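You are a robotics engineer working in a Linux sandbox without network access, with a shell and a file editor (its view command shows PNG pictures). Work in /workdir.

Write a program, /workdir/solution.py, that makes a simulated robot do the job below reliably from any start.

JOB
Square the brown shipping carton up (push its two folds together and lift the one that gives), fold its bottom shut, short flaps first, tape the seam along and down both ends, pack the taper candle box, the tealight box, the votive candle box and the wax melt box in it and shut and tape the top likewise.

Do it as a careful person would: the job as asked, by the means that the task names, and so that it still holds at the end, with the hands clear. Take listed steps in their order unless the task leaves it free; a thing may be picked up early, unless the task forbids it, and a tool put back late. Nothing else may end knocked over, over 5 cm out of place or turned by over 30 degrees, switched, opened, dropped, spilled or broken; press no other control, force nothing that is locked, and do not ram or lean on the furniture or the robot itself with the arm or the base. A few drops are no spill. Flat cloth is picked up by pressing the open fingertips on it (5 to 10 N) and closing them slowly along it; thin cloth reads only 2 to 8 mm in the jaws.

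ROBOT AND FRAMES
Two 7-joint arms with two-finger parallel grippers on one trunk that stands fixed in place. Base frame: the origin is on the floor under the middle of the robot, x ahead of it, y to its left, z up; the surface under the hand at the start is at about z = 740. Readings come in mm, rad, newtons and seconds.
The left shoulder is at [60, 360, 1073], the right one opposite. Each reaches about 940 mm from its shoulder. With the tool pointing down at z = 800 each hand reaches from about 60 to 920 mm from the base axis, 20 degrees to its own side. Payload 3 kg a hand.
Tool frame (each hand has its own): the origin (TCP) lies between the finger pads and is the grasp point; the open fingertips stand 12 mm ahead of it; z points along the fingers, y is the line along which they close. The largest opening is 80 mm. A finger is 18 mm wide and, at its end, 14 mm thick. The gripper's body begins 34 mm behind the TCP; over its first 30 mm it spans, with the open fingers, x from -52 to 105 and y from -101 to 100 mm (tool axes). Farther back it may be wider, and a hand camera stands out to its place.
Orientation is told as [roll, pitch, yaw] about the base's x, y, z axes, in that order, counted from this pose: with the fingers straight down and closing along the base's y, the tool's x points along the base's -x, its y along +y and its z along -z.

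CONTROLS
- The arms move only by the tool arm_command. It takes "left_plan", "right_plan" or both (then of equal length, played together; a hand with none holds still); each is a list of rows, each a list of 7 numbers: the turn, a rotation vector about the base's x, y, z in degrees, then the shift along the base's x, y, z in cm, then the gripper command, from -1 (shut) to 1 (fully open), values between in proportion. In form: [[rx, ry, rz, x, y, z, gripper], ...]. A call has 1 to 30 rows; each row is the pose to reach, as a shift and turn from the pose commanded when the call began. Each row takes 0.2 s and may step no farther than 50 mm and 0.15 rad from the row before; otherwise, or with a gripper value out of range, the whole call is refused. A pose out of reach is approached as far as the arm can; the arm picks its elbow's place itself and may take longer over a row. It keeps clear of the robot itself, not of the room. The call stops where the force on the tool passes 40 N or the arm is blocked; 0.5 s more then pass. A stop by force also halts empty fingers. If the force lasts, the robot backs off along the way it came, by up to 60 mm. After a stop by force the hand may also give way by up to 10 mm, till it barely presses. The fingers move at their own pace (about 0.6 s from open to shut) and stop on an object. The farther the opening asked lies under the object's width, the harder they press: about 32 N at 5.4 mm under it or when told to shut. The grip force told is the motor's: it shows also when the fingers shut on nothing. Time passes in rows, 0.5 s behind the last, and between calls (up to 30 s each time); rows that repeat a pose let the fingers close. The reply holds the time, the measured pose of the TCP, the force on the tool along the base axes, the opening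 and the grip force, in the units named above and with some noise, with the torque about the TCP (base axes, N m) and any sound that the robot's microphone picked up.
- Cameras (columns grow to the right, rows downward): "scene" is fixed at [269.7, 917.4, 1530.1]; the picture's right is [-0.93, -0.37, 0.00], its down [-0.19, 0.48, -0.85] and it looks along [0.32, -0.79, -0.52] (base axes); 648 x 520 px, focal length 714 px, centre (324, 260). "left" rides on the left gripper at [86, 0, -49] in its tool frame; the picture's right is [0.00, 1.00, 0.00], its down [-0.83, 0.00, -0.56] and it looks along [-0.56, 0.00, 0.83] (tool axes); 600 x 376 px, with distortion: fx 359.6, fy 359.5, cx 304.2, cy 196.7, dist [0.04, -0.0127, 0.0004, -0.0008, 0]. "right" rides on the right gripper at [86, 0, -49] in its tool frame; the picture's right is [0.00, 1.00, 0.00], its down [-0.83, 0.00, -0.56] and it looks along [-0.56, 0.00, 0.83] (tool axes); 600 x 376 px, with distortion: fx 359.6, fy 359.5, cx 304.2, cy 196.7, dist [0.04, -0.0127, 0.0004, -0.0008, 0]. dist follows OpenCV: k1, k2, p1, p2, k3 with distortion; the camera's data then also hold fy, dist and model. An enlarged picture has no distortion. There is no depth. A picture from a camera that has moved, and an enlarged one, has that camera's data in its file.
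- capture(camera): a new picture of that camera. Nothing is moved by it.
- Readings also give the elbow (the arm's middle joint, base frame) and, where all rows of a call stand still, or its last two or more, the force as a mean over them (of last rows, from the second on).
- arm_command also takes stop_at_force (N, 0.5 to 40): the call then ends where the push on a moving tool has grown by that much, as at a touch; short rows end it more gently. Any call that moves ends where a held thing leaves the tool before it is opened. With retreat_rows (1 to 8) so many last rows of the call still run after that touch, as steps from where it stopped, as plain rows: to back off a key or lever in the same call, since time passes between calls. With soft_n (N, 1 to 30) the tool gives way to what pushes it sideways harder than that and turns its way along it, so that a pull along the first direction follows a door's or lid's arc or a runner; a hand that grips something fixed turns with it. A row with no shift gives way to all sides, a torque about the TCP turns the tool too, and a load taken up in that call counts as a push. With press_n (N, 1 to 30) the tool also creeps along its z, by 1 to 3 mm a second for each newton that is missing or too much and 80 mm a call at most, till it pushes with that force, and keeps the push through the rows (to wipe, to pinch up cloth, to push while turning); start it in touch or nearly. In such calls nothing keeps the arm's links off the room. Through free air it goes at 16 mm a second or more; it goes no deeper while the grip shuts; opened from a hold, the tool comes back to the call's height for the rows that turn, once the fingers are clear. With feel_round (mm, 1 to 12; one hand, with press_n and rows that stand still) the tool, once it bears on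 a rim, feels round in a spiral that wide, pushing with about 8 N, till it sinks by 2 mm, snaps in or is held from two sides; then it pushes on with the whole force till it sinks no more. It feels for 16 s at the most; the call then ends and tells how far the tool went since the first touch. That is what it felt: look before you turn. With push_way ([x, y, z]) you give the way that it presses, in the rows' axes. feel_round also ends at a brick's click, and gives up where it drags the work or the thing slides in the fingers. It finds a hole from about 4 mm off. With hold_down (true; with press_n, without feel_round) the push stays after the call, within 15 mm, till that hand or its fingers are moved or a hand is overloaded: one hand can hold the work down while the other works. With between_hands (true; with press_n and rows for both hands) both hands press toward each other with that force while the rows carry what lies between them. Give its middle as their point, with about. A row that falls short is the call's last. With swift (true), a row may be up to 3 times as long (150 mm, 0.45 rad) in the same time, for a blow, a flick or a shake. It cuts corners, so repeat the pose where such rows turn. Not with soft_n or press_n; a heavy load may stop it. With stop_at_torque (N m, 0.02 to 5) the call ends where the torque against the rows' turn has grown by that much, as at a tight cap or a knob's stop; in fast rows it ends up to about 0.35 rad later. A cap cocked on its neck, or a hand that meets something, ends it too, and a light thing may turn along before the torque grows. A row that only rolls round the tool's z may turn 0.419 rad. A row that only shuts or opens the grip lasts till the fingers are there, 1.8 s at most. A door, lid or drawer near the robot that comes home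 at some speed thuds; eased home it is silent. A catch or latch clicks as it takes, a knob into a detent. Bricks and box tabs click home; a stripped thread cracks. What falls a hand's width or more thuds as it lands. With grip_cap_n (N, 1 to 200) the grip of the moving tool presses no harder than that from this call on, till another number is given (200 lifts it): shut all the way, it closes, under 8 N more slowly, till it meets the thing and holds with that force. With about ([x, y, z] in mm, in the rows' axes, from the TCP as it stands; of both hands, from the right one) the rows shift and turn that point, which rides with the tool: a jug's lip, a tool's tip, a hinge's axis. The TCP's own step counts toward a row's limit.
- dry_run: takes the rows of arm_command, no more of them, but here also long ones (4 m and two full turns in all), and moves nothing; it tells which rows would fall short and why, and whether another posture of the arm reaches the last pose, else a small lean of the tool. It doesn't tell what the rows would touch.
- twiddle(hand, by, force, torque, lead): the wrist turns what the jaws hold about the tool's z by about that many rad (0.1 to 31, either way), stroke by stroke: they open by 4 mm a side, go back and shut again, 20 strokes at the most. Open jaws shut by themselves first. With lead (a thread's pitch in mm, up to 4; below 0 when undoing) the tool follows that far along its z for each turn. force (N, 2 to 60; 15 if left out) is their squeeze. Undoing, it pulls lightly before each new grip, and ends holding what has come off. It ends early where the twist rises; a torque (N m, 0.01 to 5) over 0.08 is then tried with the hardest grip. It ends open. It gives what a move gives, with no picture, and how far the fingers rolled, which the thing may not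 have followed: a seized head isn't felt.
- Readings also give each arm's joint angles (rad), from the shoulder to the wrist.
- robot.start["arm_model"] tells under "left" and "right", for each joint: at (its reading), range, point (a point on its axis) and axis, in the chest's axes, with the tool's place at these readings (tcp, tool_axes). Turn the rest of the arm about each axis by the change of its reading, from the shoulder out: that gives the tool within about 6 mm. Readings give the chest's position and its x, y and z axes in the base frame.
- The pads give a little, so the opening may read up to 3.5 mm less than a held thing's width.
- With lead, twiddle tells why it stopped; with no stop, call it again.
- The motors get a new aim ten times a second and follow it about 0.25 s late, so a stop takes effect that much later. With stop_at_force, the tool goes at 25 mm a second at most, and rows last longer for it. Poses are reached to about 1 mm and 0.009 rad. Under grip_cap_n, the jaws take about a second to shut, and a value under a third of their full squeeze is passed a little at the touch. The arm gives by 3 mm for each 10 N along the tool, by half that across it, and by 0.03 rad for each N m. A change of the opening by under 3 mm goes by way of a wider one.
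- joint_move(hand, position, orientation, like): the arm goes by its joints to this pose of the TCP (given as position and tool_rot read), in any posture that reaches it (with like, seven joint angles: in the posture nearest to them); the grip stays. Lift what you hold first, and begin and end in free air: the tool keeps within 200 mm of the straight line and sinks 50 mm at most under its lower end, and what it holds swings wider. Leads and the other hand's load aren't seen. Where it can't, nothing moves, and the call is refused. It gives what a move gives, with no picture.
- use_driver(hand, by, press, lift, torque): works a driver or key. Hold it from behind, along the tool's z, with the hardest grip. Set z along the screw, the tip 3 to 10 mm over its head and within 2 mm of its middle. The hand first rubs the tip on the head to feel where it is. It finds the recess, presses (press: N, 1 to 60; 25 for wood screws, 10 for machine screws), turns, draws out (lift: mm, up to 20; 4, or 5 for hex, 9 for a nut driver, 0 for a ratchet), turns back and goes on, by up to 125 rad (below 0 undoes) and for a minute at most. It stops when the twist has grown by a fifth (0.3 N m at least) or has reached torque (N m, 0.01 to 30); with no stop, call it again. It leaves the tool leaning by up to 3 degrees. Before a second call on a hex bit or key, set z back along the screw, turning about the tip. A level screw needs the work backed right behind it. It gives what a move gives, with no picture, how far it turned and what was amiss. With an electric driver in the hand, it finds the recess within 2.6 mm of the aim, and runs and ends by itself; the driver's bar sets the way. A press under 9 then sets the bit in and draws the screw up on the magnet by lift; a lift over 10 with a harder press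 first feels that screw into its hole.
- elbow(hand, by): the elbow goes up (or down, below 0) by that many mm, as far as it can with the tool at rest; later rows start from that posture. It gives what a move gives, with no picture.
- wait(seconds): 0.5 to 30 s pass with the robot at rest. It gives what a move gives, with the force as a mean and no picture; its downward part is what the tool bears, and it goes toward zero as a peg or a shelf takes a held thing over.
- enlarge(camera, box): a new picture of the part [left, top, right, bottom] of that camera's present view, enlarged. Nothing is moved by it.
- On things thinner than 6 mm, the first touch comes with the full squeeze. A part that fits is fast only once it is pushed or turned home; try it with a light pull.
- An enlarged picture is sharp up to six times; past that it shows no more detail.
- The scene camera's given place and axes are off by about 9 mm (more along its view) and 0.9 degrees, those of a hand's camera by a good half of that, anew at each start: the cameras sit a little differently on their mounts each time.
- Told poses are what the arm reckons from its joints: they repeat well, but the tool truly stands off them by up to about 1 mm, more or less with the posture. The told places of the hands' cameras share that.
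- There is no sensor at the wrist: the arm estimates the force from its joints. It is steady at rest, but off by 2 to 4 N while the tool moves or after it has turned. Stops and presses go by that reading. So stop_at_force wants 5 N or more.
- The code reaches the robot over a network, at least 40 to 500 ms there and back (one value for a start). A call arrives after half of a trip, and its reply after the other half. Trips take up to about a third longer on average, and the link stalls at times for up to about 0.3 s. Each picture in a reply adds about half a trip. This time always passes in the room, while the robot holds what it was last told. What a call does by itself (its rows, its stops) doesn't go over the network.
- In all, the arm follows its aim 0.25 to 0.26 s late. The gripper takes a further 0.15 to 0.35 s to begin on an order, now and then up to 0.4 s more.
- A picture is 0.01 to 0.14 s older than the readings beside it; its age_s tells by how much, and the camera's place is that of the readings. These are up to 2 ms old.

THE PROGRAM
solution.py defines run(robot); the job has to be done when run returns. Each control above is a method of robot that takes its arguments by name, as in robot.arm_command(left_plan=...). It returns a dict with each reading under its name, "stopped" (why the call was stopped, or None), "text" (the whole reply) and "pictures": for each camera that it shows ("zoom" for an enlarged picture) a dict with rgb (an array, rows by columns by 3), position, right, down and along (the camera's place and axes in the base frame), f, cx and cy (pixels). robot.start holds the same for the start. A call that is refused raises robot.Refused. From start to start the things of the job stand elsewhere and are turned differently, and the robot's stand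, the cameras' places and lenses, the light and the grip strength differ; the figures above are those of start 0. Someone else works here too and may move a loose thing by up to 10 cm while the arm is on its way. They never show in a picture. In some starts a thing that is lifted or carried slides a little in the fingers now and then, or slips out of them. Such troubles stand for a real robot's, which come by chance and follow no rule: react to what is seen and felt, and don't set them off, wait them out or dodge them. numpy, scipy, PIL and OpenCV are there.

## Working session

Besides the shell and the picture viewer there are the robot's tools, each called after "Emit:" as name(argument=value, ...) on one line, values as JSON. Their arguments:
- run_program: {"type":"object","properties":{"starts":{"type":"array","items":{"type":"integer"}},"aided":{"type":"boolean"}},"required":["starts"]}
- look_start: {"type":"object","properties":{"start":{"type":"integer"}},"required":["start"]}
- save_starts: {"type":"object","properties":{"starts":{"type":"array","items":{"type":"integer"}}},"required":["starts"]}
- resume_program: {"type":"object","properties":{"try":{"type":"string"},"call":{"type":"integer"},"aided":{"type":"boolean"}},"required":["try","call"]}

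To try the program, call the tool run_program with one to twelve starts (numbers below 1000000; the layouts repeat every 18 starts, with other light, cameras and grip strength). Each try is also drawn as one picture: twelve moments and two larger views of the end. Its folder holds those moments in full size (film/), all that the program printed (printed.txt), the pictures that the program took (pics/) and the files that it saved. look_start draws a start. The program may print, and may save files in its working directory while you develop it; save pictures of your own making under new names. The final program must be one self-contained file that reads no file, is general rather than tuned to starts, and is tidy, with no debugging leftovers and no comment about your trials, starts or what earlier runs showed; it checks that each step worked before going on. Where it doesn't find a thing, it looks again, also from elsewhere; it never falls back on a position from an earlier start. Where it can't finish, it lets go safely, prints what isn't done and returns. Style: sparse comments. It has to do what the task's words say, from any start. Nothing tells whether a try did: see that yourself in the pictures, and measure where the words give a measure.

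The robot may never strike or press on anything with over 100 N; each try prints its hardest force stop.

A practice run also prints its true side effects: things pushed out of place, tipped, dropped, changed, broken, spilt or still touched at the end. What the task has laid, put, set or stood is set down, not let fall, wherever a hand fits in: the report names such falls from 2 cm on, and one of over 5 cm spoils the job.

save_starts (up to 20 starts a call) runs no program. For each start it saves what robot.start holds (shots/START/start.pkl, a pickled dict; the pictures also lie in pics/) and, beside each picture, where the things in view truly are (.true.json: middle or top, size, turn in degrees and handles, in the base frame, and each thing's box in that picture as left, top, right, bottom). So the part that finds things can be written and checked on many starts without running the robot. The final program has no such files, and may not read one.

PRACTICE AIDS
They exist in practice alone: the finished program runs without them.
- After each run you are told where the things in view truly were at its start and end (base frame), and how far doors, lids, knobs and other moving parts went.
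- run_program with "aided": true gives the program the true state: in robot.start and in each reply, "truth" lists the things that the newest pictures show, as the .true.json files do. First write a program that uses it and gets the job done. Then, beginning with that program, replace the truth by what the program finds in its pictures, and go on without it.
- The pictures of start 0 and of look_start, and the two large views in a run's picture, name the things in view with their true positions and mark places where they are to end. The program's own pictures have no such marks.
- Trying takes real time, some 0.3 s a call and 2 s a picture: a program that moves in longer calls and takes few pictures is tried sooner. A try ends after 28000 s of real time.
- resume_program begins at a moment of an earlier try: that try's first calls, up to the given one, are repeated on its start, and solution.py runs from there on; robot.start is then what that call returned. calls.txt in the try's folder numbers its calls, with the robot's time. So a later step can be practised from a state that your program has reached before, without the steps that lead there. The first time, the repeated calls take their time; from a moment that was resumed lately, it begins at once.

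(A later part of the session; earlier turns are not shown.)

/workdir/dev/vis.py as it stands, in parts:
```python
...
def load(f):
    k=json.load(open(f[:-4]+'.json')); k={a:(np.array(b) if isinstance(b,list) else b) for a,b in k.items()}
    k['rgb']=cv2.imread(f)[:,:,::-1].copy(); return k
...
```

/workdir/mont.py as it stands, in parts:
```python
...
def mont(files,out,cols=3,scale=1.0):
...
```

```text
truly, at the end (base frame, mm): brown shipping carton middle [469.0, 116.0, 792.0], turned 21.0 degrees; brown shipping carton back top flap middle [517.0, -5.0, 843.0], turned to 90.3 degrees (shut 90.0, open 0.0); brown shipping carton back wall middle [533.0, -45.0, 792.0], turned to 90.8 degrees (shut 90.0, open 0.0); brown shipping carton left top flap middle [427.0, 8.0, 839.0], turned to 90.0 degrees (shut 90.0, open 0.0); brown shipping carton left wall middle [387.0, -8.0, 792.0], turned to 89.2 degrees (shut 90.0, open 0.0); brown shipping carton right top flap middle [574.0, 63.0, 839.0], turned to 90.0 degrees (shut 90.0, open 0.0); brown shipping carton front top flap middle [484.0, 76.0, 843.0], turned to 90.2 degrees (shut 90.0, open 0.0)
truly, parts that move: brown shipping carton left wall turns from 90 (shut) to 0 (open) degrees: 2 at the start, 2 to 132.7 on the way, 89.2 at the end; brown shipping carton left bottom flap turns from 90 (shut) to 0 (open) degrees: 0 at the start, 0 to 120.7 on the way, 89.7 at the end; brown shipping carton left top flap turns from 90 (shut) to 0 (open) degrees: 0 at the start, 0 to 103.8 on the way, 90 at the end; brown shipping carton front bottom flap turns from 90 (shut) to 0 (open) degrees: -0 at the start, -1.5 to 90.3 on the way, 90 at the end; brown shipping carton front top flap turns from 90 (shut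) to 0 (open) degrees: -0 at the start, -0.5 to 90.3 on the way, 90.2 at the end; brown shipping carton right bottom flap turns from 90 (shut) to 0 (open) degrees: -0 at the start, -0 to 121.1 on the way, 89.7 at the end; brown shipping carton right wall turns from 90 (shut) to 0 (open) degrees: 2 at the start, 2 to 89.9 on the way, 89.2 at the end; brown shipping carton back bottom flap turns from 90 (shut) to 0 (open) degrees: 0 at the start, -2.9 to 90.3 on the way, 90 at the end

start 173: the program ran to its end; ended at 1139 s after 584 calls; force stops 0; side effects: none; picture: runs/078_start173/film.png
truly, at the start (base frame, mm): brown shipping carton middle [621.0, 10.0, 742.0], turned -77.0 degrees; taper candle box middle [574.0, -413.0, 753.0], turned -168.0 degrees; brown shipping carton inside top [578.0, -1.0, 828.0], turned -77.0 degrees; tealight box middle [901.0, -147.0, 757.0], turned 48.0 degrees; votive candle box middle [819.0, -364.0, 761.0], turned 9.0 degrees; wax melt box middle [744.0, -523.0, 754.0], turned -63.0 degrees; brown shipping carton left top flap middle [700.0, 65.0, 749.0], turned to 0.0 degrees (shut 90.0, open 0.0); brown shipping carton left wall middle [613.0, 44.0, 749.0], turned to 2.0 degrees (shut 90.0, open 0.0); brown shipping carton front top flap middle [712.0, 32.0, 742.0], turned to 0.0 degrees (shut 90.0, open 0.0); brown shipping carton left bottom flap middle [525.0, 23.0, 749.0], turned to 0.0 degrees (shut 90.0, open 0.0); red tape gun middle [871.0, 165.0, 769.0], turned -63.0 degrees; brown shipping carton front bottom flap middle [530.0, -12.0, 742.0], turned to 0.0 degrees (shut 90.0, open 0.0); brown shipping carton right bottom flap middle [581.0, -211.0, 745.0], turned to -0.0 degrees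 (shut 90.0, open 0.0); brown shipping carton back bottom flap middle [569.0, -177.0, 752.0], turned to 0.0 degrees (shut 90.0, open 0.0); brown shipping carton back top flap middle [752.0, -134.0, 752.0], turned to 0.0 degrees (shut 90.0, open 0.0); brown shipping carton back wall middle [661.0, -155.0, 752.0], turned to 178.0 degrees (shut 90.0, open 0.0)
truly, at the end (base frame, mm): brown shipping carton middle [502.0, 141.0, 792.0], turned 21.0 degrees; brown shipping carton back top flap middle [551.0, 19.0, 843.0], turned to 90.3 degrees (shut 90.0, open 0.0); brown shipping carton back wall middle [566.0, -21.0, 792.0], turned to 90.8 degrees (shut 90.0, open 0.0); brown shipping carton left top flap middle [460.0, 32.0, 839.0], turned to 90.0 degrees (shut 90.0, open 0.0); brown shipping carton front top flap middle [518.0, 100.0, 843.0], turned to 90.2 degrees (shut 90.0, open 0.0); brown shipping carton left wall middle [420.0, 16.0, 792.0], turned to 89.2 degrees (shut 90.0, open 0.0)
truly, parts that move: brown shipping carton left top flap turns from 90 (shut) to 0 (open) degrees: 0 at the start, 0 to 103.8 on the way, 90 at the end; brown shipping carton left wall turns from 90 (shut) to 0 (open) degrees: 2 at the start, 2 to 135 on the way, 89.2 at the end; brown shipping carton front top flap turns from 90 (shut) to 0 (open) degrees: 0 at the start, -0.4 to 90.3 on the way, 90.2 at the end; brown shipping carton left bottom flap turns from 90 (shut) to 0 (open) degrees: 0 at the start, 0 to 120.4 on the way, 89.7 at the end; brown shipping carton front bottom flap turns from 90 (shut) to 0 (open) degrees: 0 at the start, -1.5 to 90.3 on the way, 90 at the end; brown shipping carton right bottom flap turns from 90 (shut) to 0 (open) degrees: -0 at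 the start, -0 to 122.6 on the way, 89.7 at the end; brown shipping carton back bottom flap turns from 90 (shut) to 0 (open) degrees: 0 at the start, -3 to 90.3 on the way, 90 at the end; brown shipping carton back top flap turns from 90 (shut) to 0 (open) degrees: 0 at the start, -1.9 to 90.3 on the way, 90.3 at the end

start 174: the program ran to its end; ended at 1301 s after 599 calls; force stops 0; side effects: none; picture: runs/078_start174/film.png
truly, at the start (base frame, mm): brown shipping carton middle [510.0, 182.0, 742.0], turned 89.0 degrees; taper candle box middle [591.0, -30.0, 753.0], turned 26.0 degrees; brown shipping carton inside top [554.0, 181.0, 829.0], turned 89.0 degrees; tealight box middle [769.0, -303.0, 757.0], turned -178.0 degrees; votive candle box middle [535.0, -224.0, 761.0], turned 67.0 degrees; wax melt box middle [824.0, -206.0, 754.0], turned -116.0 degrees; brown shipping carton back wall middle [512.0, 352.0, 752.0], turned to 178.0 degrees (shut 90.0, open 0.0); brown shipping carton back bottom flap middle [606.0, 350.0, 752.0], turned to 0.0 degrees (shut 90.0, open 0.0); brown shipping carton right wall middle [513.0, 387.0, 745.0], turned to 2.0 degrees (shut 90.0, open 0.0); brown shipping carton right bottom flap middle [603.0, 386.0, 745.0], turned to -0.0 degrees (shut 90.0, open 0.0); brown shipping carton back top flap middle [419.0, 353.0, 752.0], turned to 0.0 degrees (shut 90.0, open 0.0); brown shipping carton front bottom flap middle [604.0, 180.0, 742.0], turned to -0.0 degrees (shut 90.0, open 0.0); brown shipping carton right top flap middle [423.0, 388.0, 745.0], turned to -0.0 degrees (shut 90.0, open 0.0); brown shipping carton left wall middle [509.0, 147.0, 749.0], turned to 2.0 degrees (shut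 90.0, open 0.0); brown shipping carton left bottom flap middle [599.0, 145.0, 749.0], turned to 0.0 degrees (shut 90.0, open 0.0); red tape gun middle [754.0, 271.0, 769.0], turned -80.0 degrees
truly, at the end (base frame, mm): brown shipping carton middle [465.0, 108.0, 792.0], turned 19.0 degrees; brown shipping carton back top flap middle [510.0, -14.0, 843.0], turned to 90.3 degrees (shut 90.0, open 0.0); brown shipping carton back wall middle [524.0, -55.0, 792.0], turned to 90.8 degrees (shut 90.0, open 0.0); brown shipping carton left top flap middle [421.0, 1.0, 839.0], turned to 90.0 degrees (shut 90.0, open 0.0); brown shipping carton right top flap middle [569.0, 52.0, 839.0], turned to 90.0 degrees (shut 90.0, open 0.0); brown shipping carton front top flap middle [480.0, 67.0, 843.0], turned to 90.2 degrees (shut 90.0, open 0.0)
truly, parts that move: brown shipping carton back wall turns from 90 (shut) to 0 (open) degrees: 178 at the start, 46.5 to 178 on the way, 90.8 at the end; brown shipping carton back bottom flap turns from 90 (shut) to 0 (open) degrees: 0 at the start, -2.7 to 90.3 on the way, 90 at the end; brown shipping carton right wall turns from 90 (shut) to 0 (open) degrees: 2 at the start, 2 to 133.5 on the way, 89.2 at the end; brown shipping carton right bottom flap turns from 90 (shut) to 0 (open) degrees: -0 at the start, -0 to 121.8 on the way, 89.7 at the end; brown shipping carton back top flap turns from 90 (shut) to 0 (open) degrees: 0 at the start, -2.1 to 90.3 on the way, 90.3 at the end; brown shipping carton front bottom flap turns from 90 (shut) to 0 (open) degrees: -0 at the start, -1.5 to 90.3 on the way, 90 at the end; brown shipping carton right top flap turns from 90 (shut) to 0 (open) degrees: -0 at the start, -0 to 110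 on the way, 90 at the end; brown shipping carton left wall turns from 90 (shut) to 0 (open) degrees: 2 at the start, 2 to 133.5 on the way, 89.2 at the end

start 175: the program ran to its end; ended at 1397 s after 676 calls; force stops 0; side effects: none; picture: runs/078_start175/film.png
truly, at the start (base frame, mm): brown shipping carton middle [630.0, 55.0, 742.0], turned -90.0 degrees; taper candle box middle [682.0, -387.0, 753.0], turned -109.0 degrees; brown shipping carton inside top [585.0, 55.0, 828.0], turned -90.0 degrees; tealight box middle [867.0, -99.0, 757.0], turned 54.0 degrees; votive candle box middle [907.0, -242.0, 761.0], turned 7.0 degrees; wax melt box middle [516.0, -333.0, 754.0], turned 159.0 degrees; brown shipping carton left bottom flap middle [540.0, 90.0, 749.0], turned to 0.0 degrees (shut 90.0, open 0.0); brown shipping carton left wall middle [630.0, 90.0, 749.0], turned to 2.0 degrees (shut 90.0, open 0.0); brown shipping carton front bottom flap middle [536.0, 55.0, 742.0], turned to 0.0 degrees (shut 90.0, open 0.0); brown shipping carton right bottom flap middle [540.0, -150.0, 745.0], turned to -0.0 degrees (shut 90.0, open 0.0); brown shipping carton right wall middle [630.0, -150.0, 745.0], turned to 2.0 degrees (shut 90.0, open 0.0); brown shipping carton back bottom flap middle [536.0, -115.0, 752.0], turned to 0.0 degrees (shut 90.0, open 0.0); brown shipping carton left top flap middle [720.0, 90.0, 749.0], turned to 0.0 degrees (shut 90.0, open 0.0); brown shipping carton back wall middle [630.0, -115.0, 752.0], turned to 178.0 degrees (shut 90.0, open 0.0); brown shipping carton front top flap middle [724.0, 55.0, 742.0], turned to 0.0 degrees (shut 90.0, open 0.0); brown shipping carton right top flap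 middle [720.0, -150.0, 745.0], turned to -0.0 degrees (shut 90.0, open 0.0)
truly, at the end (base frame, mm): brown shipping carton middle [497.0, 128.0, 792.0], turned 21.0 degrees; brown shipping carton back top flap middle [545.0, 7.0, 843.0], turned to 90.3 degrees (shut 90.0, open 0.0); brown shipping carton back wall middle [561.0, -34.0, 792.0], turned to 90.7 degrees (shut 90.0, open 0.0); brown shipping carton left top flap middle [455.0, 19.0, 839.0], turned to 90.0 degrees (shut 90.0, open 0.0); brown shipping carton left wall middle [415.0, 3.0, 792.0], turned to 89.3 degrees (shut 90.0, open 0.0); brown shipping carton front top flap middle [512.0, 88.0, 843.0], turned to 90.2 degrees (shut 90.0, open 0.0)
truly, parts that move: brown shipping carton left bottom flap turns from 90 (shut) to 0 (open) degrees: 0 at the start, 0 to 120.1 on the way, 89.7 at the end; brown shipping carton left wall turns from 90 (shut) to 0 (open) degrees: 2 at the start, 2 to 135 on the way, 89.3 at the end; brown shipping carton front bottom flap turns from 90 (shut) to 0 (open) degrees: 0 at the start, -1.5 to 90.3 on the way, 90 at the end; brown shipping carton right bottom flap turns from 90 (shut) to 0 (open) degrees: -0 at the start, -0 to 120.7 on the way, 89.7 at the end; brown shipping carton right wall turns from 90 (shut) to 0 (open) degrees: 2 at the start, 2 to 89.9 on the way, 89.3 at the end; brown shipping carton back bottom flap turns from 90 (shut) to 0 (open) degrees: 0 at the start, -2.8 to 90.3 on the way, 90 at the end; brown shipping carton left top flap turns from 90 (shut) to 0 (open) degrees: 0 at the start, 0 to 103.7 on the way, 90 at the end; brown shipping carton back wall turns from 90 (shut) to 0 (open) degrees: 178 at the start, 45 to 178 on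 the way, 90.7 at the end
Folding and taping the bottom: stopped in row 18 (left hand): the held thing left the tool; the commanded pose is now the measured one.

start 176: the program ran to its end; ended at 1346 s after 603 calls; force stops 0; side effects: none; picture: runs/078_start176/film.png
truly, at the start (base frame, mm): brown shipping carton middle [592.0, 81.0, 742.0], turned -82.0 degrees; taper candle box middle [506.0, -335.0, 753.0], turned -123.0 degrees; brown shipping carton inside top [548.0, 75.0, 828.0], turned -82.0 degrees; tealight box middle [885.0, -47.0, 757.0], turned -78.0 degrees; votive candle box middle [652.0, -313.0, 761.0], turned 19.0 degrees; wax melt box middle [739.0, -420.0, 754.0], turned -95.0 degrees; brown shipping carton left wall middle [587.0, 116.0, 749.0], turned to 2.0 degrees (shut 90.0, open 0.0); brown shipping carton right bottom flap middle [530.0, -134.0, 745.0], turned to -0.0 degrees (shut 90.0, open 0.0); brown shipping carton left bottom flap middle [498.0, 104.0, 749.0], turned to 0.0 degrees (shut 90.0, open 0.0); brown shipping carton back bottom flap middle [522.0, -100.0, 752.0], turned to 0.0 degrees (shut 90.0, open 0.0); brown shipping carton left top flap middle [677.0, 128.0, 749.0], turned to 0.0 degrees (shut 90.0, open 0.0); brown shipping carton front bottom flap middle [499.0, 69.0, 742.0], turned to 0.0 degrees (shut 90.0, open 0.0); brown shipping carton front top flap middle [685.0, 94.0, 742.0], turned to 0.0 degrees (shut 90.0, open 0.0); brown shipping carton back wall middle [615.0, -87.0, 752.0], turned to 178.0 degrees (shut 90.0, open 0.0); red tape gun middle [842.0, 295.0, 769.0], turned -72.0 degrees; brown shipping carton back top flap middle [708.0, -75.0, 752.0], turned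 to 0.0 degrees (shut 90.0, open 0.0)
truly, at the end (base frame, mm): brown shipping carton middle [467.0, 110.0, 792.0], turned 20.0 degrees; brown shipping carton back top flap middle [513.0, -12.0, 843.0], turned to 90.3 degrees (shut 90.0, open 0.0); brown shipping carton back wall middle [528.0, -53.0, 792.0], turned to 90.8 degrees (shut 90.0, open 0.0); brown shipping carton right top flap middle [571.0, 55.0, 839.0], turned to 90.0 degrees (shut 90.0, open 0.0); brown shipping carton front top flap middle [481.0, 69.0, 843.0], turned to 90.2 degrees (shut 90.0, open 0.0)
truly, parts that move: brown shipping carton left wall turns from 90 (shut) to 0 (open) degrees: 2 at the start, 2 to 133.3 on the way, 89.2 at the end; brown shipping carton right bottom flap turns from 90 (shut) to 0 (open) degrees: -0 at the start, -0 to 121.4 on the way, 89.7 at the end; brown shipping carton left bottom flap turns from 90 (shut) to 0 (open) degrees: 0 at the start, 0 to 120.3 on the way, 89.7 at the end; brown shipping carton back bottom flap turns from 90 (shut) to 0 (open) degrees: 0 at the start, -3 to 90.3 on the way, 90 at the end; brown shipping carton left top flap turns from 90 (shut) to 0 (open) degrees: 0 at the start, 0 to 103.8 on the way, 90 at the end; brown shipping carton front bottom flap turns from 90 (shut) to 0 (open) degrees: 0 at the start, -1.5 to 90.3 on the way, 90 at the end; brown shipping carton front top flap turns from 90 (shut) to 0 (open) degrees: 0 at the start, -0.5 to 90.3 on the way, 90.2 at the end; brown shipping carton back wall turns from 90 (shut) to 0 (open) degrees: 178 at the start, 46.7 to 178 on the way, 90.8 at the end

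start 177: the program ran to its end; ended at 1084 s after 574 calls; force stops 0; side effects: none; picture: runs/078_start177/film.png
truly, at the start (base frame, mm): brown shipping carton middle [519.0, 181.0, 742.0], turned -92.0 degrees; taper candle box middle [547.0, -219.0, 753.0], turned 85.0 degrees; brown shipping carton inside top [474.0, 183.0, 829.0], turned -92.0 degrees; tealight box middle [726.0, -78.0, 757.0], turned -58.0 degrees; votive candle box middle [752.0, -270.0, 761.0], turned 164.0 degrees; wax melt box middle [757.0, -395.0, 754.0], turned 167.0 degrees; brown shipping carton left wall middle [520.0, 216.0, 749.0], turned to 2.0 degrees (shut 90.0, open 0.0); brown shipping carton left bottom flap middle [430.0, 220.0, 749.0], turned to 0.0 degrees (shut 90.0, open 0.0); brown shipping carton front bottom flap middle [425.0, 185.0, 742.0], turned to -0.0 degrees (shut 90.0, open 0.0); brown shipping carton left top flap middle [610.0, 213.0, 749.0], turned to 0.0 degrees (shut 90.0, open 0.0); brown shipping carton front top flap middle [612.0, 177.0, 742.0], turned to -0.0 degrees (shut 90.0, open 0.0); brown shipping carton back wall middle [512.0, 11.0, 752.0], turned to 178.0 degrees (shut 90.0, open 0.0); brown shipping carton back bottom flap middle [418.0, 15.0, 752.0], turned to 0.0 degrees (shut 90.0, open 0.0); brown shipping carton back top flap middle [606.0, 8.0, 752.0], turned to 0.0 degrees (shut 90.0, open 0.0); red tape gun middle [725.0, 325.0, 769.0], turned -75.0 degrees; brown shipping carton right top flap middle [601.0, -27.0, 745.0], turned to -0.0 degrees (shut 90.0, open 0.0)
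truly, at the end (base frame, mm): brown shipping carton middle [463.0, 110.0, 792.0], turned 20.0 degrees; brown shipping carton back top flap middle [509.0, -12.0, 843.0], turned to 90.3 degrees (shut 90.0, open 0.0); brown shipping carton back wall middle [524.0, -53.0, 792.0], turned to 90.6 degrees (shut 90.0, open 0.0); brown shipping carton left top flap middle [419.0, 3.0, 839.0], turned to 90.0 degrees (shut 90.0, open 0.0); brown shipping carton right top flap middle [568.0, 55.0, 839.0], turned to 90.0 degrees (shut 90.0, open 0.0); red tape gun middle [725.0, 324.0, 769.0], turned -76.0 degrees; brown shipping carton front top flap middle [478.0, 70.0, 843.0], turned to 90.2 degrees (shut 90.0, open 0.0)
truly, parts that move: brown shipping carton left wall turns from 90 (shut) to 0 (open) degrees: 2 at the start, 2 to 135 on the way, 89.4 at the end; brown shipping carton left bottom flap turns from 90 (shut) to 0 (open) degrees: 0 at the start, 0 to 121.1 on the way, 89.7 at the end; brown shipping carton front bottom flap turns from 90 (shut) to 0 (open) degrees: -0 at the start, -1.5 to 90.3 on the way, 90 at the end; brown shipping carton left top flap turns from 90 (shut) to 0 (open) degrees: 0 at the start, 0 to 103.8 on the way, 90 at the end; brown shipping carton front top flap turns from 90 (shut) to 0 (open) degrees: -0 at the start, -0.2 to 90.3 on the way, 90.2 at the end; brown shipping carton back wall turns from 90 (shut) to 0 (open) degrees: 178 at the start, 45 to 178 on the way, 90.6 at the end; brown shipping carton back bottom flap turns from 90 (shut) to 0 (open) degrees: 0 at the start, -2.9 to 90.3 on the way, 90 at the end; brown shipping carton back top flap turns from 90 (shut) to 0 (open) degrees: 0 at the start, -2 to 90.3 on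 the way, 90.3 at the end

start 178: the program ran to its end; ended at 1175 s after 606 calls; force stops 0; side effects: none; picture: runs/078_start178/film.png
truly, at the start (base frame, mm): brown shipping carton middle [597.0, 77.0, 742.0], turned -95.0 degrees; taper candle box middle [578.0, -400.0, 753.0], turned -30.0 degrees; brown shipping carton inside top [553.0, 81.0, 829.0], turned -95.0 degrees; tealight box middle [852.0, 4.0, 757.0], turned 147.0 degrees; votive candle box middle [852.0, -287.0, 761.0], turned 111.0 degrees; wax melt box middle [784.0, -430.0, 754.0], turned -23.0 degrees; brown shipping carton right bottom flap middle [491.0, -120.0, 745.0], turned to -0.0 degrees (shut 90.0, open 0.0); brown shipping carton right wall middle [580.0, -128.0, 745.0], turned to 2.0 degrees (shut 90.0, open 0.0); brown shipping carton left wall middle [600.0, 112.0, 749.0], turned to 2.0 degrees (shut 90.0, open 0.0); brown shipping carton back bottom flap middle [490.0, -85.0, 752.0], turned to 0.0 degrees (shut 90.0, open 0.0); brown shipping carton back wall middle [583.0, -92.0, 752.0], turned to 178.0 degrees (shut 90.0, open 0.0); brown shipping carton left bottom flap middle [510.0, 119.0, 749.0], turned to 0.0 degrees (shut 90.0, open 0.0); brown shipping carton left top flap middle [689.0, 105.0, 749.0], turned to 0.0 degrees (shut 90.0, open 0.0); red tape gun middle [804.0, 271.0, 769.0], turned -80.0 degrees; brown shipping carton right top flap middle [670.0, -135.0, 745.0], turned to -0.0 degrees (shut 90.0, open 0.0); brown shipping carton front bottom flap middle [503.0, 85.0, 742.0], turned to -0.0 degrees (shut 90.0, open 0.0)
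truly, at the end (base frame, mm): brown shipping carton middle [463.0, 119.0, 792.0], turned 21.0 degrees; brown shipping carton back top flap middle [512.0, -2.0, 843.0], turned to 90.3 degrees (shut 90.0, open 0.0); brown shipping carton back wall middle [528.0, -42.0, 792.0], turned to 90.7 degrees (shut 90.0, open 0.0); brown shipping carton left top flap middle [422.0, 10.0, 839.0], turned to 90.0 degrees (shut 90.0, open 0.0); brown shipping carton right top flap middle [569.0, 67.0, 839.0], turned to 90.0 degrees (shut 90.0, open 0.0); brown shipping carton left wall middle [382.0, -6.0, 792.0], turned to 89.3 degrees (shut 90.0, open 0.0)
truly, parts that move: brown shipping carton right bottom flap turns from 90 (shut) to 0 (open) degrees: -0 at the start, -0 to 120.6 on the way, 89.7 at the end; brown shipping carton right wall turns from 90 (shut) to 0 (open) degrees: 2 at the start, 2 to 89.9 on the way, 89.3 at the end; brown shipping carton left wall turns from 90 (shut) to 0 (open) degrees: 2 at the start, 2 to 135 on the way, 89.3 at the end; brown shipping carton back bottom flap turns from 90 (shut) to 0 (open) degrees: 0 at the start, -3.1 to 90.3 on the way, 90 at the end; brown shipping carton back wall turns from 90 (shut) to 0 (open) degrees: 178 at the start, 45 to 178 on the way, 90.7 at the end; brown shipping carton left bottom flap turns from 90 (shut) to 0 (open) degrees: 0 at the start, 0 to 119.7 on the way, 89.7 at the end; brown shipping carton left top flap turns from 90 (shut) to 0 (open) degrees: 0 at the start, 0 to 102.9 on the way, 90 at the end; brown shipping carton right top flap turns from 90 (shut) to 0 (open) degrees: -0 at the start, -0 to 110 on the way, 90 at the end

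start 179: the program ran to its end; ended at 1414 s after 693 calls; force stops 0; side effects: none; picture: runs/078_start179/film.png
truly, at the start (base frame, mm): brown shipping carton middle [519.0, 71.0, 742.0], turned -92.0 degrees; taper candle box middle [559.0, -371.0, 753.0], turned -138.0 degrees; brown shipping carton inside top [475.0, 72.0, 828.0], turned -92.0 degrees; tealight box middle [749.0, -267.0, 757.0], turned -42.0 degrees; votive candle box middle [710.0, -456.0, 761.0], turned -174.0 degrees; wax melt box middle [428.0, -285.0, 754.0], turned -92.0 degrees; brown shipping carton left top flap middle [610.0, 103.0, 749.0], turned to 0.0 degrees (shut 90.0, open 0.0); brown shipping carton left wall middle [520.0, 106.0, 749.0], turned to 2.0 degrees (shut 90.0, open 0.0); brown shipping carton front top flap middle [613.0, 68.0, 742.0], turned to 0.0 degrees (shut 90.0, open 0.0); red tape gun middle [771.0, 241.0, 769.0], turned -69.0 degrees; brown shipping carton left bottom flap middle [430.0, 109.0, 749.0], turned to 0.0 degrees (shut 90.0, open 0.0); brown shipping carton front bottom flap middle [425.0, 74.0, 742.0], turned to 0.0 degrees (shut 90.0, open 0.0); brown shipping carton right top flap middle [602.0, -137.0, 745.0], turned to -0.0 degrees (shut 90.0, open 0.0); brown shipping carton right wall middle [513.0, -134.0, 745.0], turned to 2.0 degrees (shut 90.0, open 0.0); brown shipping carton back top flap middle [608.0, -102.0, 752.0], turned to 0.0 degrees (shut 90.0, open 0.0); brown shipping carton back wall middle [514.0, -99.0, 752.0], turned to 178.0 degrees (shut 90.0, open 0.0)
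truly, at the end (base frame, mm): brown shipping carton middle [467.0, 115.0, 792.0], turned 20.0 degrees; brown shipping carton back top flap middle [514.0, -7.0, 843.0], turned to 90.3 degrees (shut 90.0, open 0.0); brown shipping carton back wall middle [529.0, -48.0, 792.0], turned to 90.8 degrees (shut 90.0, open 0.0); brown shipping carton right top flap middle [572.0, 60.0, 839.0], turned to 90.0 degrees (shut 90.0, open 0.0); brown shipping carton front top flap middle [482.0, 74.0, 843.0], turned to 90.2 degrees (shut 90.0, open 0.0)
truly, parts that move: brown shipping carton left top flap turns from 90 (shut) to 0 (open) degrees: 0 at the start, 0 to 103.9 on the way, 90 at the end; brown shipping carton left wall turns from 90 (shut) to 0 (open) degrees: 2 at the start, 2 to 135 on the way, 89.2 at the end; brown shipping carton front top flap turns from 90 (shut) to 0 (open) degrees: 0 at the start, 0 to 90.3 on the way, 90.2 at the end; brown shipping carton left bottom flap turns from 90 (shut) to 0 (open) degrees: 0 at the start, 0 to 120.2 on the way, 89.7 at the end; brown shipping carton front bottom flap turns from 90 (shut) to 0 (open) degrees: 0 at the start, -1.5 to 90.3 on the way, 90 at the end; brown shipping carton right top flap turns from 90 (shut) to 0 (open) degrees: -0 at the start, -0 to 110 on the way, 90 at the end; brown shipping carton right wall turns from 90 (shut) to 0 (open) degrees: 2 at the start, 2 to 89.9 on the way, 89.2 at the end; brown shipping carton back top flap turns from 90 (shut) to 0 (open) degrees: 0 at the start, -2.1 to 90.3 on the way, 90.3 at the end
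Folding and taping the bottom: stopped in row 8 (left hand): the held thing left the tool; the commanded pose is now the measured one.
Folding and taping the bottom: stopped in row 18 (left hand): the held thing left the tool; the commanded pose is now the measured one.

start 180: the program ran to its end; ended at 1505 s after 678 calls; force stops 0; side effects: none; picture: runs/078_start180/film.png
truly, at the start (base frame, mm): brown shipping carton middle [544.0, 7.0, 742.0], turned -84.0 degrees; taper candle box middle [551.0, -375.0, 753.0], turned -147.0 degrees; brown shipping carton inside top [499.0, 2.0, 828.0], turned -84.0 degrees; tealight box middle [852.0, -373.0, 757.0], turned -140.0 degrees; votive candle box middle [796.0, -227.0, 761.0], turned 64.0 degrees; wax melt box middle [710.0, -389.0, 754.0], turned -67.0 degrees; brown shipping carton left wall middle [540.0, 42.0, 749.0], turned to 2.0 degrees (shut 90.0, open 0.0); brown shipping carton left bottom flap middle [451.0, 33.0, 749.0], turned to 0.0 degrees (shut 90.0, open 0.0); brown shipping carton left top flap middle [630.0, 51.0, 749.0], turned to 0.0 degrees (shut 90.0, open 0.0); brown shipping carton front bottom flap middle [450.0, -2.0, 742.0], turned to 0.0 degrees (shut 90.0, open 0.0); brown shipping carton front top flap middle [637.0, 16.0, 742.0], turned to 0.0 degrees (shut 90.0, open 0.0); brown shipping carton right bottom flap middle [474.0, -206.0, 745.0], turned to -0.0 degrees (shut 90.0, open 0.0); brown shipping carton right wall middle [564.0, -197.0, 745.0], turned to 2.0 degrees (shut 90.0, open 0.0); brown shipping carton back bottom flap middle [467.0, -171.0, 752.0], turned to 0.0 degrees (shut 90.0, open 0.0); brown shipping carton back wall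 middle [560.0, -162.0, 752.0], turned to 178.0 degrees (shut 90.0, open 0.0); brown shipping carton right top flap middle [653.0, -188.0, 745.0], turned to -0.0 degrees (shut 90.0, open 0.0)
truly, at the end (base frame, mm): brown shipping carton middle [502.0, 123.0, 792.0], turned 20.0 degrees; brown shipping carton back top flap middle [548.0, 1.0, 843.0], turned to 90.3 degrees (shut 90.0, open 0.0); brown shipping carton back wall middle [563.0, -40.0, 792.0], turned to 90.6 degrees (shut 90.0, open 0.0); brown shipping carton left top flap middle [458.0, 16.0, 839.0], turned to 90.0 degrees (shut 90.0, open 0.0); brown shipping carton front top flap middle [517.0, 83.0, 843.0], turned to 90.2 degrees (shut 90.0, open 0.0); brown shipping carton right top flap middle [607.0, 68.0, 839.0], turned to 90.0 degrees (shut 90.0, open 0.0)
truly, parts that move: brown shipping carton left wall turns from 90 (shut) to 0 (open) degrees: 2 at the start, 2 to 132.7 on the way, 89.4 at the end; brown shipping carton left bottom flap turns from 90 (shut) to 0 (open) degrees: 0 at the start, 0 to 122.2 on the way, 89.7 at the end; brown shipping carton left top flap turns from 90 (shut) to 0 (open) degrees: 0 at the start, -0.1 to 103.8 on the way, 90 at the end; brown shipping carton front bottom flap turns from 90 (shut) to 0 (open) degrees: 0 at the start, -1.5 to 90.3 on the way, 90 at the end; brown shipping carton front top flap turns from 90 (shut) to 0 (open) degrees: 0 at the start, -0.5 to 90.3 on the way, 90.2 at the end; brown shipping carton right bottom flap turns from 90 (shut) to 0 (open) degrees: -0 at the start, -0 to 122.3 on the way, 89.7 at the end; brown shipping carton right wall turns from 90 (shut) to 0 (open) degrees: 2 at the start, 2 to 89.9 on the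 way, 89.4 at the end; brown shipping carton back bottom flap turns from 90 (shut) to 0 (open) degrees: 0 at the start, -2.9 to 90.3 on the way, 90 at the end
Folding and taping the top: stopped in row 30 (left hand): the held thing left the tool; the commanded pose is now the measured one.
```

```bash
cd /workdir && grep -H . runs/078_*/printed.txt | cut -c1-170; cat dev/check.py; python3 dev/check.py '078_start*' 1
```

```text
runs/078_start175/printed.txt:Folding and taping the bottom: stopped in row 18 (left hand): the held thing left the tool; the commanded pose is now the measured one.
runs/078_start179/printed.txt:Folding and taping the bottom: stopped in row 8 (left hand): the held thing left the tool; the commanded pose is now the measured one.
runs/078_start179/printed.txt:Folding and taping the bottom: stopped in row 18 (left hand): the held thing left the tool; the commanded pose is now the measured one.
runs/078_start180/printed.txt:Folding and taping the top: stopped in row 30 (left hand): the held thing left the tool; the commanded pose is now the measured one.
import glob,json,sys,numpy as np
sys.path.insert(0,'/workdir'); from mont import mont
fs=[]
for d in sorted(glob.glob('/workdir/runs/'+sys.argv[1])):
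    P=[(f[:-5]+'.png',json.load(open(f))) for f in sorted(glob.glob(d+'/pics/*.json')) if 'true' not in f and 'scene' not in f]
    left=[(f,j) for f,j in P if 'left' in f]
    near=left[-2][1]
    i=[i for i,(f,j) in enumerate(left) if np.linalg.norm(np.array(j['position'])-near['position']-[0,0,84])<60 and np.dot(j['along'],near['along'])>0.97 and abs(j['position'][2]-near['position'][2]-84)<15][-1]
    inside=[f for f,j in P if 'right' in f and j['along'][2]<-0.98 and j['position'][1]>-120][-1]
    fs+=[left[i][0],left[i+1][0],inside]+([left[-2][0],left[-1][0]] if sys.argv[2:] else [])
mont(fs,'/workdir/v/m.png',10 if sys.argv[2:] else 6,0.33 if sys.argv[2:] else 0.45)
Traceback (most recent call last):
  File "/workdir/dev/check.py", line 8, in <module>
    i=[i for i,(f,j) in enumerate(left) if np.linalg.norm(np.array(j['position'])-near['position']-[0,0,84])<60 and np.dot(j['along'],near['along'])>0.97 and abs(j['position'][2]-near['position'][2]-84)<15][-1]
      ~~~~~~~~~~~~~~~~~~~~~~~~~~~~~~~~~~~~~~~~~~~~~~~~~~~~~~~~~~~~~~~~~~~~~~~~~~~~~~~~~~~~~~~~~~~~~~~~~~~~~~~~~~~~~~~~~~~~~~~~~~~~~~~~~~~~~~~~~~~~~~~~~~~~~~~~~~~~~~~~~~~~~~~~~~~~~~~~~~~~~~~~~~~~~~~~~~~~~~~~^^^^
IndexError: list index out of range
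```

View /workdir/v/m.png

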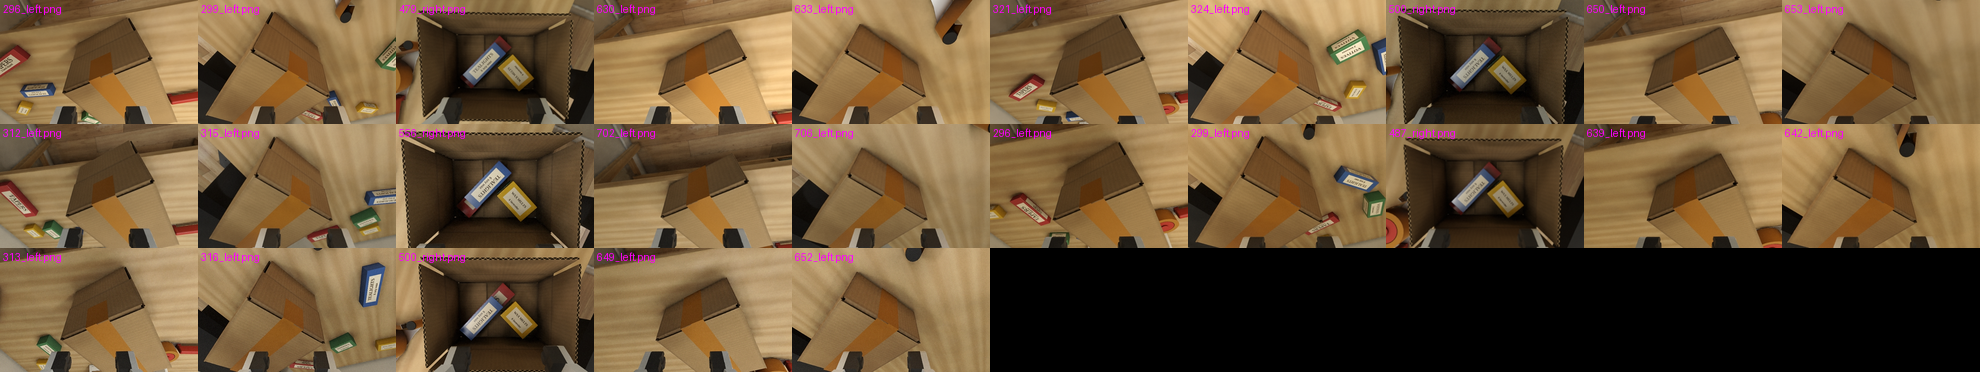

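View /workdir/runs/078_start179/film.png

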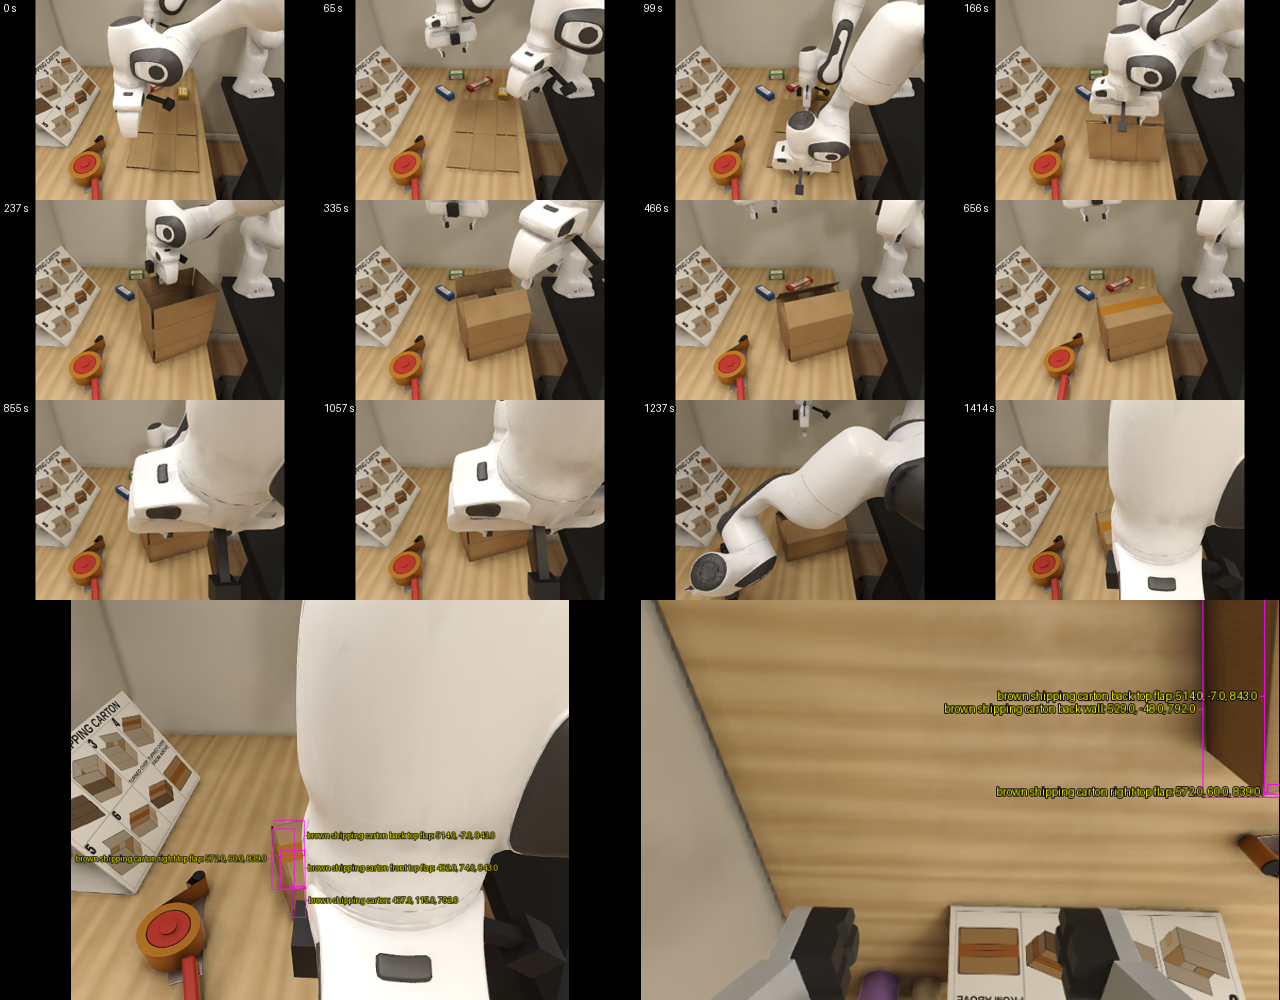

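```bash
cd /workdir && rm -f v/m.png v/m2.png && cat > dev/check.py <<'E'
import glob,json,sys,numpy as np
sys.path.insert(0,'/workdir'); from mont import mont
def pics(d): return [(f[:-5]+'.png',json.load(open(f))) for f in sorted(glob.glob(d+'/pics/*.json')) if 'true' not in f and 'scene' not in f]
ref=[j for f,j in pics('/workdir/runs/076_start164') if 'left' in f][-2]
rows=[]
for d in sorted(glob.glob('/workdir/runs/'+sys.argv[1])):
    P=pics(d); left=[(f,j) for f,j in P if 'left' in f]
    at=lambda up:[i for i,(f,j) in enumerate(left) if np.linalg.norm(np.array(j['position'])-ref['position']-[0,0,up])<120 and np.dot(j['along'],ref['along'])>0.96 and abs(j['position'][2]-ref['position'][2]-up)<15]
    b,t=at(84),at(0)
    if not b or not t: print('NO TAPE PICTURES',d,b,t); continue
    inside=[f for f,j in P if 'right' in f and j['along'][2]<-0.98 and j['position'][1]>-120]
    rows.append([left[b[-1]][0],left[b[-1]+1][0],inside[-2],inside[-1],left[t[-1]][0],left[t[-1]+1][0]]); print(d[-12:],len(inside),[f.split('/')[-1][:3] for f in rows[-1]])
mont(sum(rows[:6],[]),'/workdir/v/m.png',6,0.5)
if rows[6:]: mont(sum(rows[6:],[]),'/workdir/v/m2.png',6,0.5)
E
python3 dev/check.py '078_start*'
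```

```text
078_start165 4 ['318', '321', '461', '491', '638', '641']
078_start170 4 ['290', '293', '445', '476', '626', '629']
078_start171 4 ['295', '299', '460', '492', '639', '642']
078_start172 4 ['340', '344', '491', '533', '684', '688']
078_start173 4 ['311', '315', '451', '481', '628', '631']
078_start174 6 ['314', '317', '466', '496', '646', '649']
078_start175 4 ['376', '379', '532', '579', '724', '727']
078_start176 5 ['320', '323', '465', '497', '649', '652']
078_start177 4 ['289', '293', '433', '465', '617', '620']
078_start178 4 ['319', '322', '467', '499', '651', '654']
078_start179 4 ['366', '369', '556', '592', '742', '745']
078_start180 4 ['282', '285', '420', '448', '596', '599']
(1800, 1128)
(1800, 1128)
```

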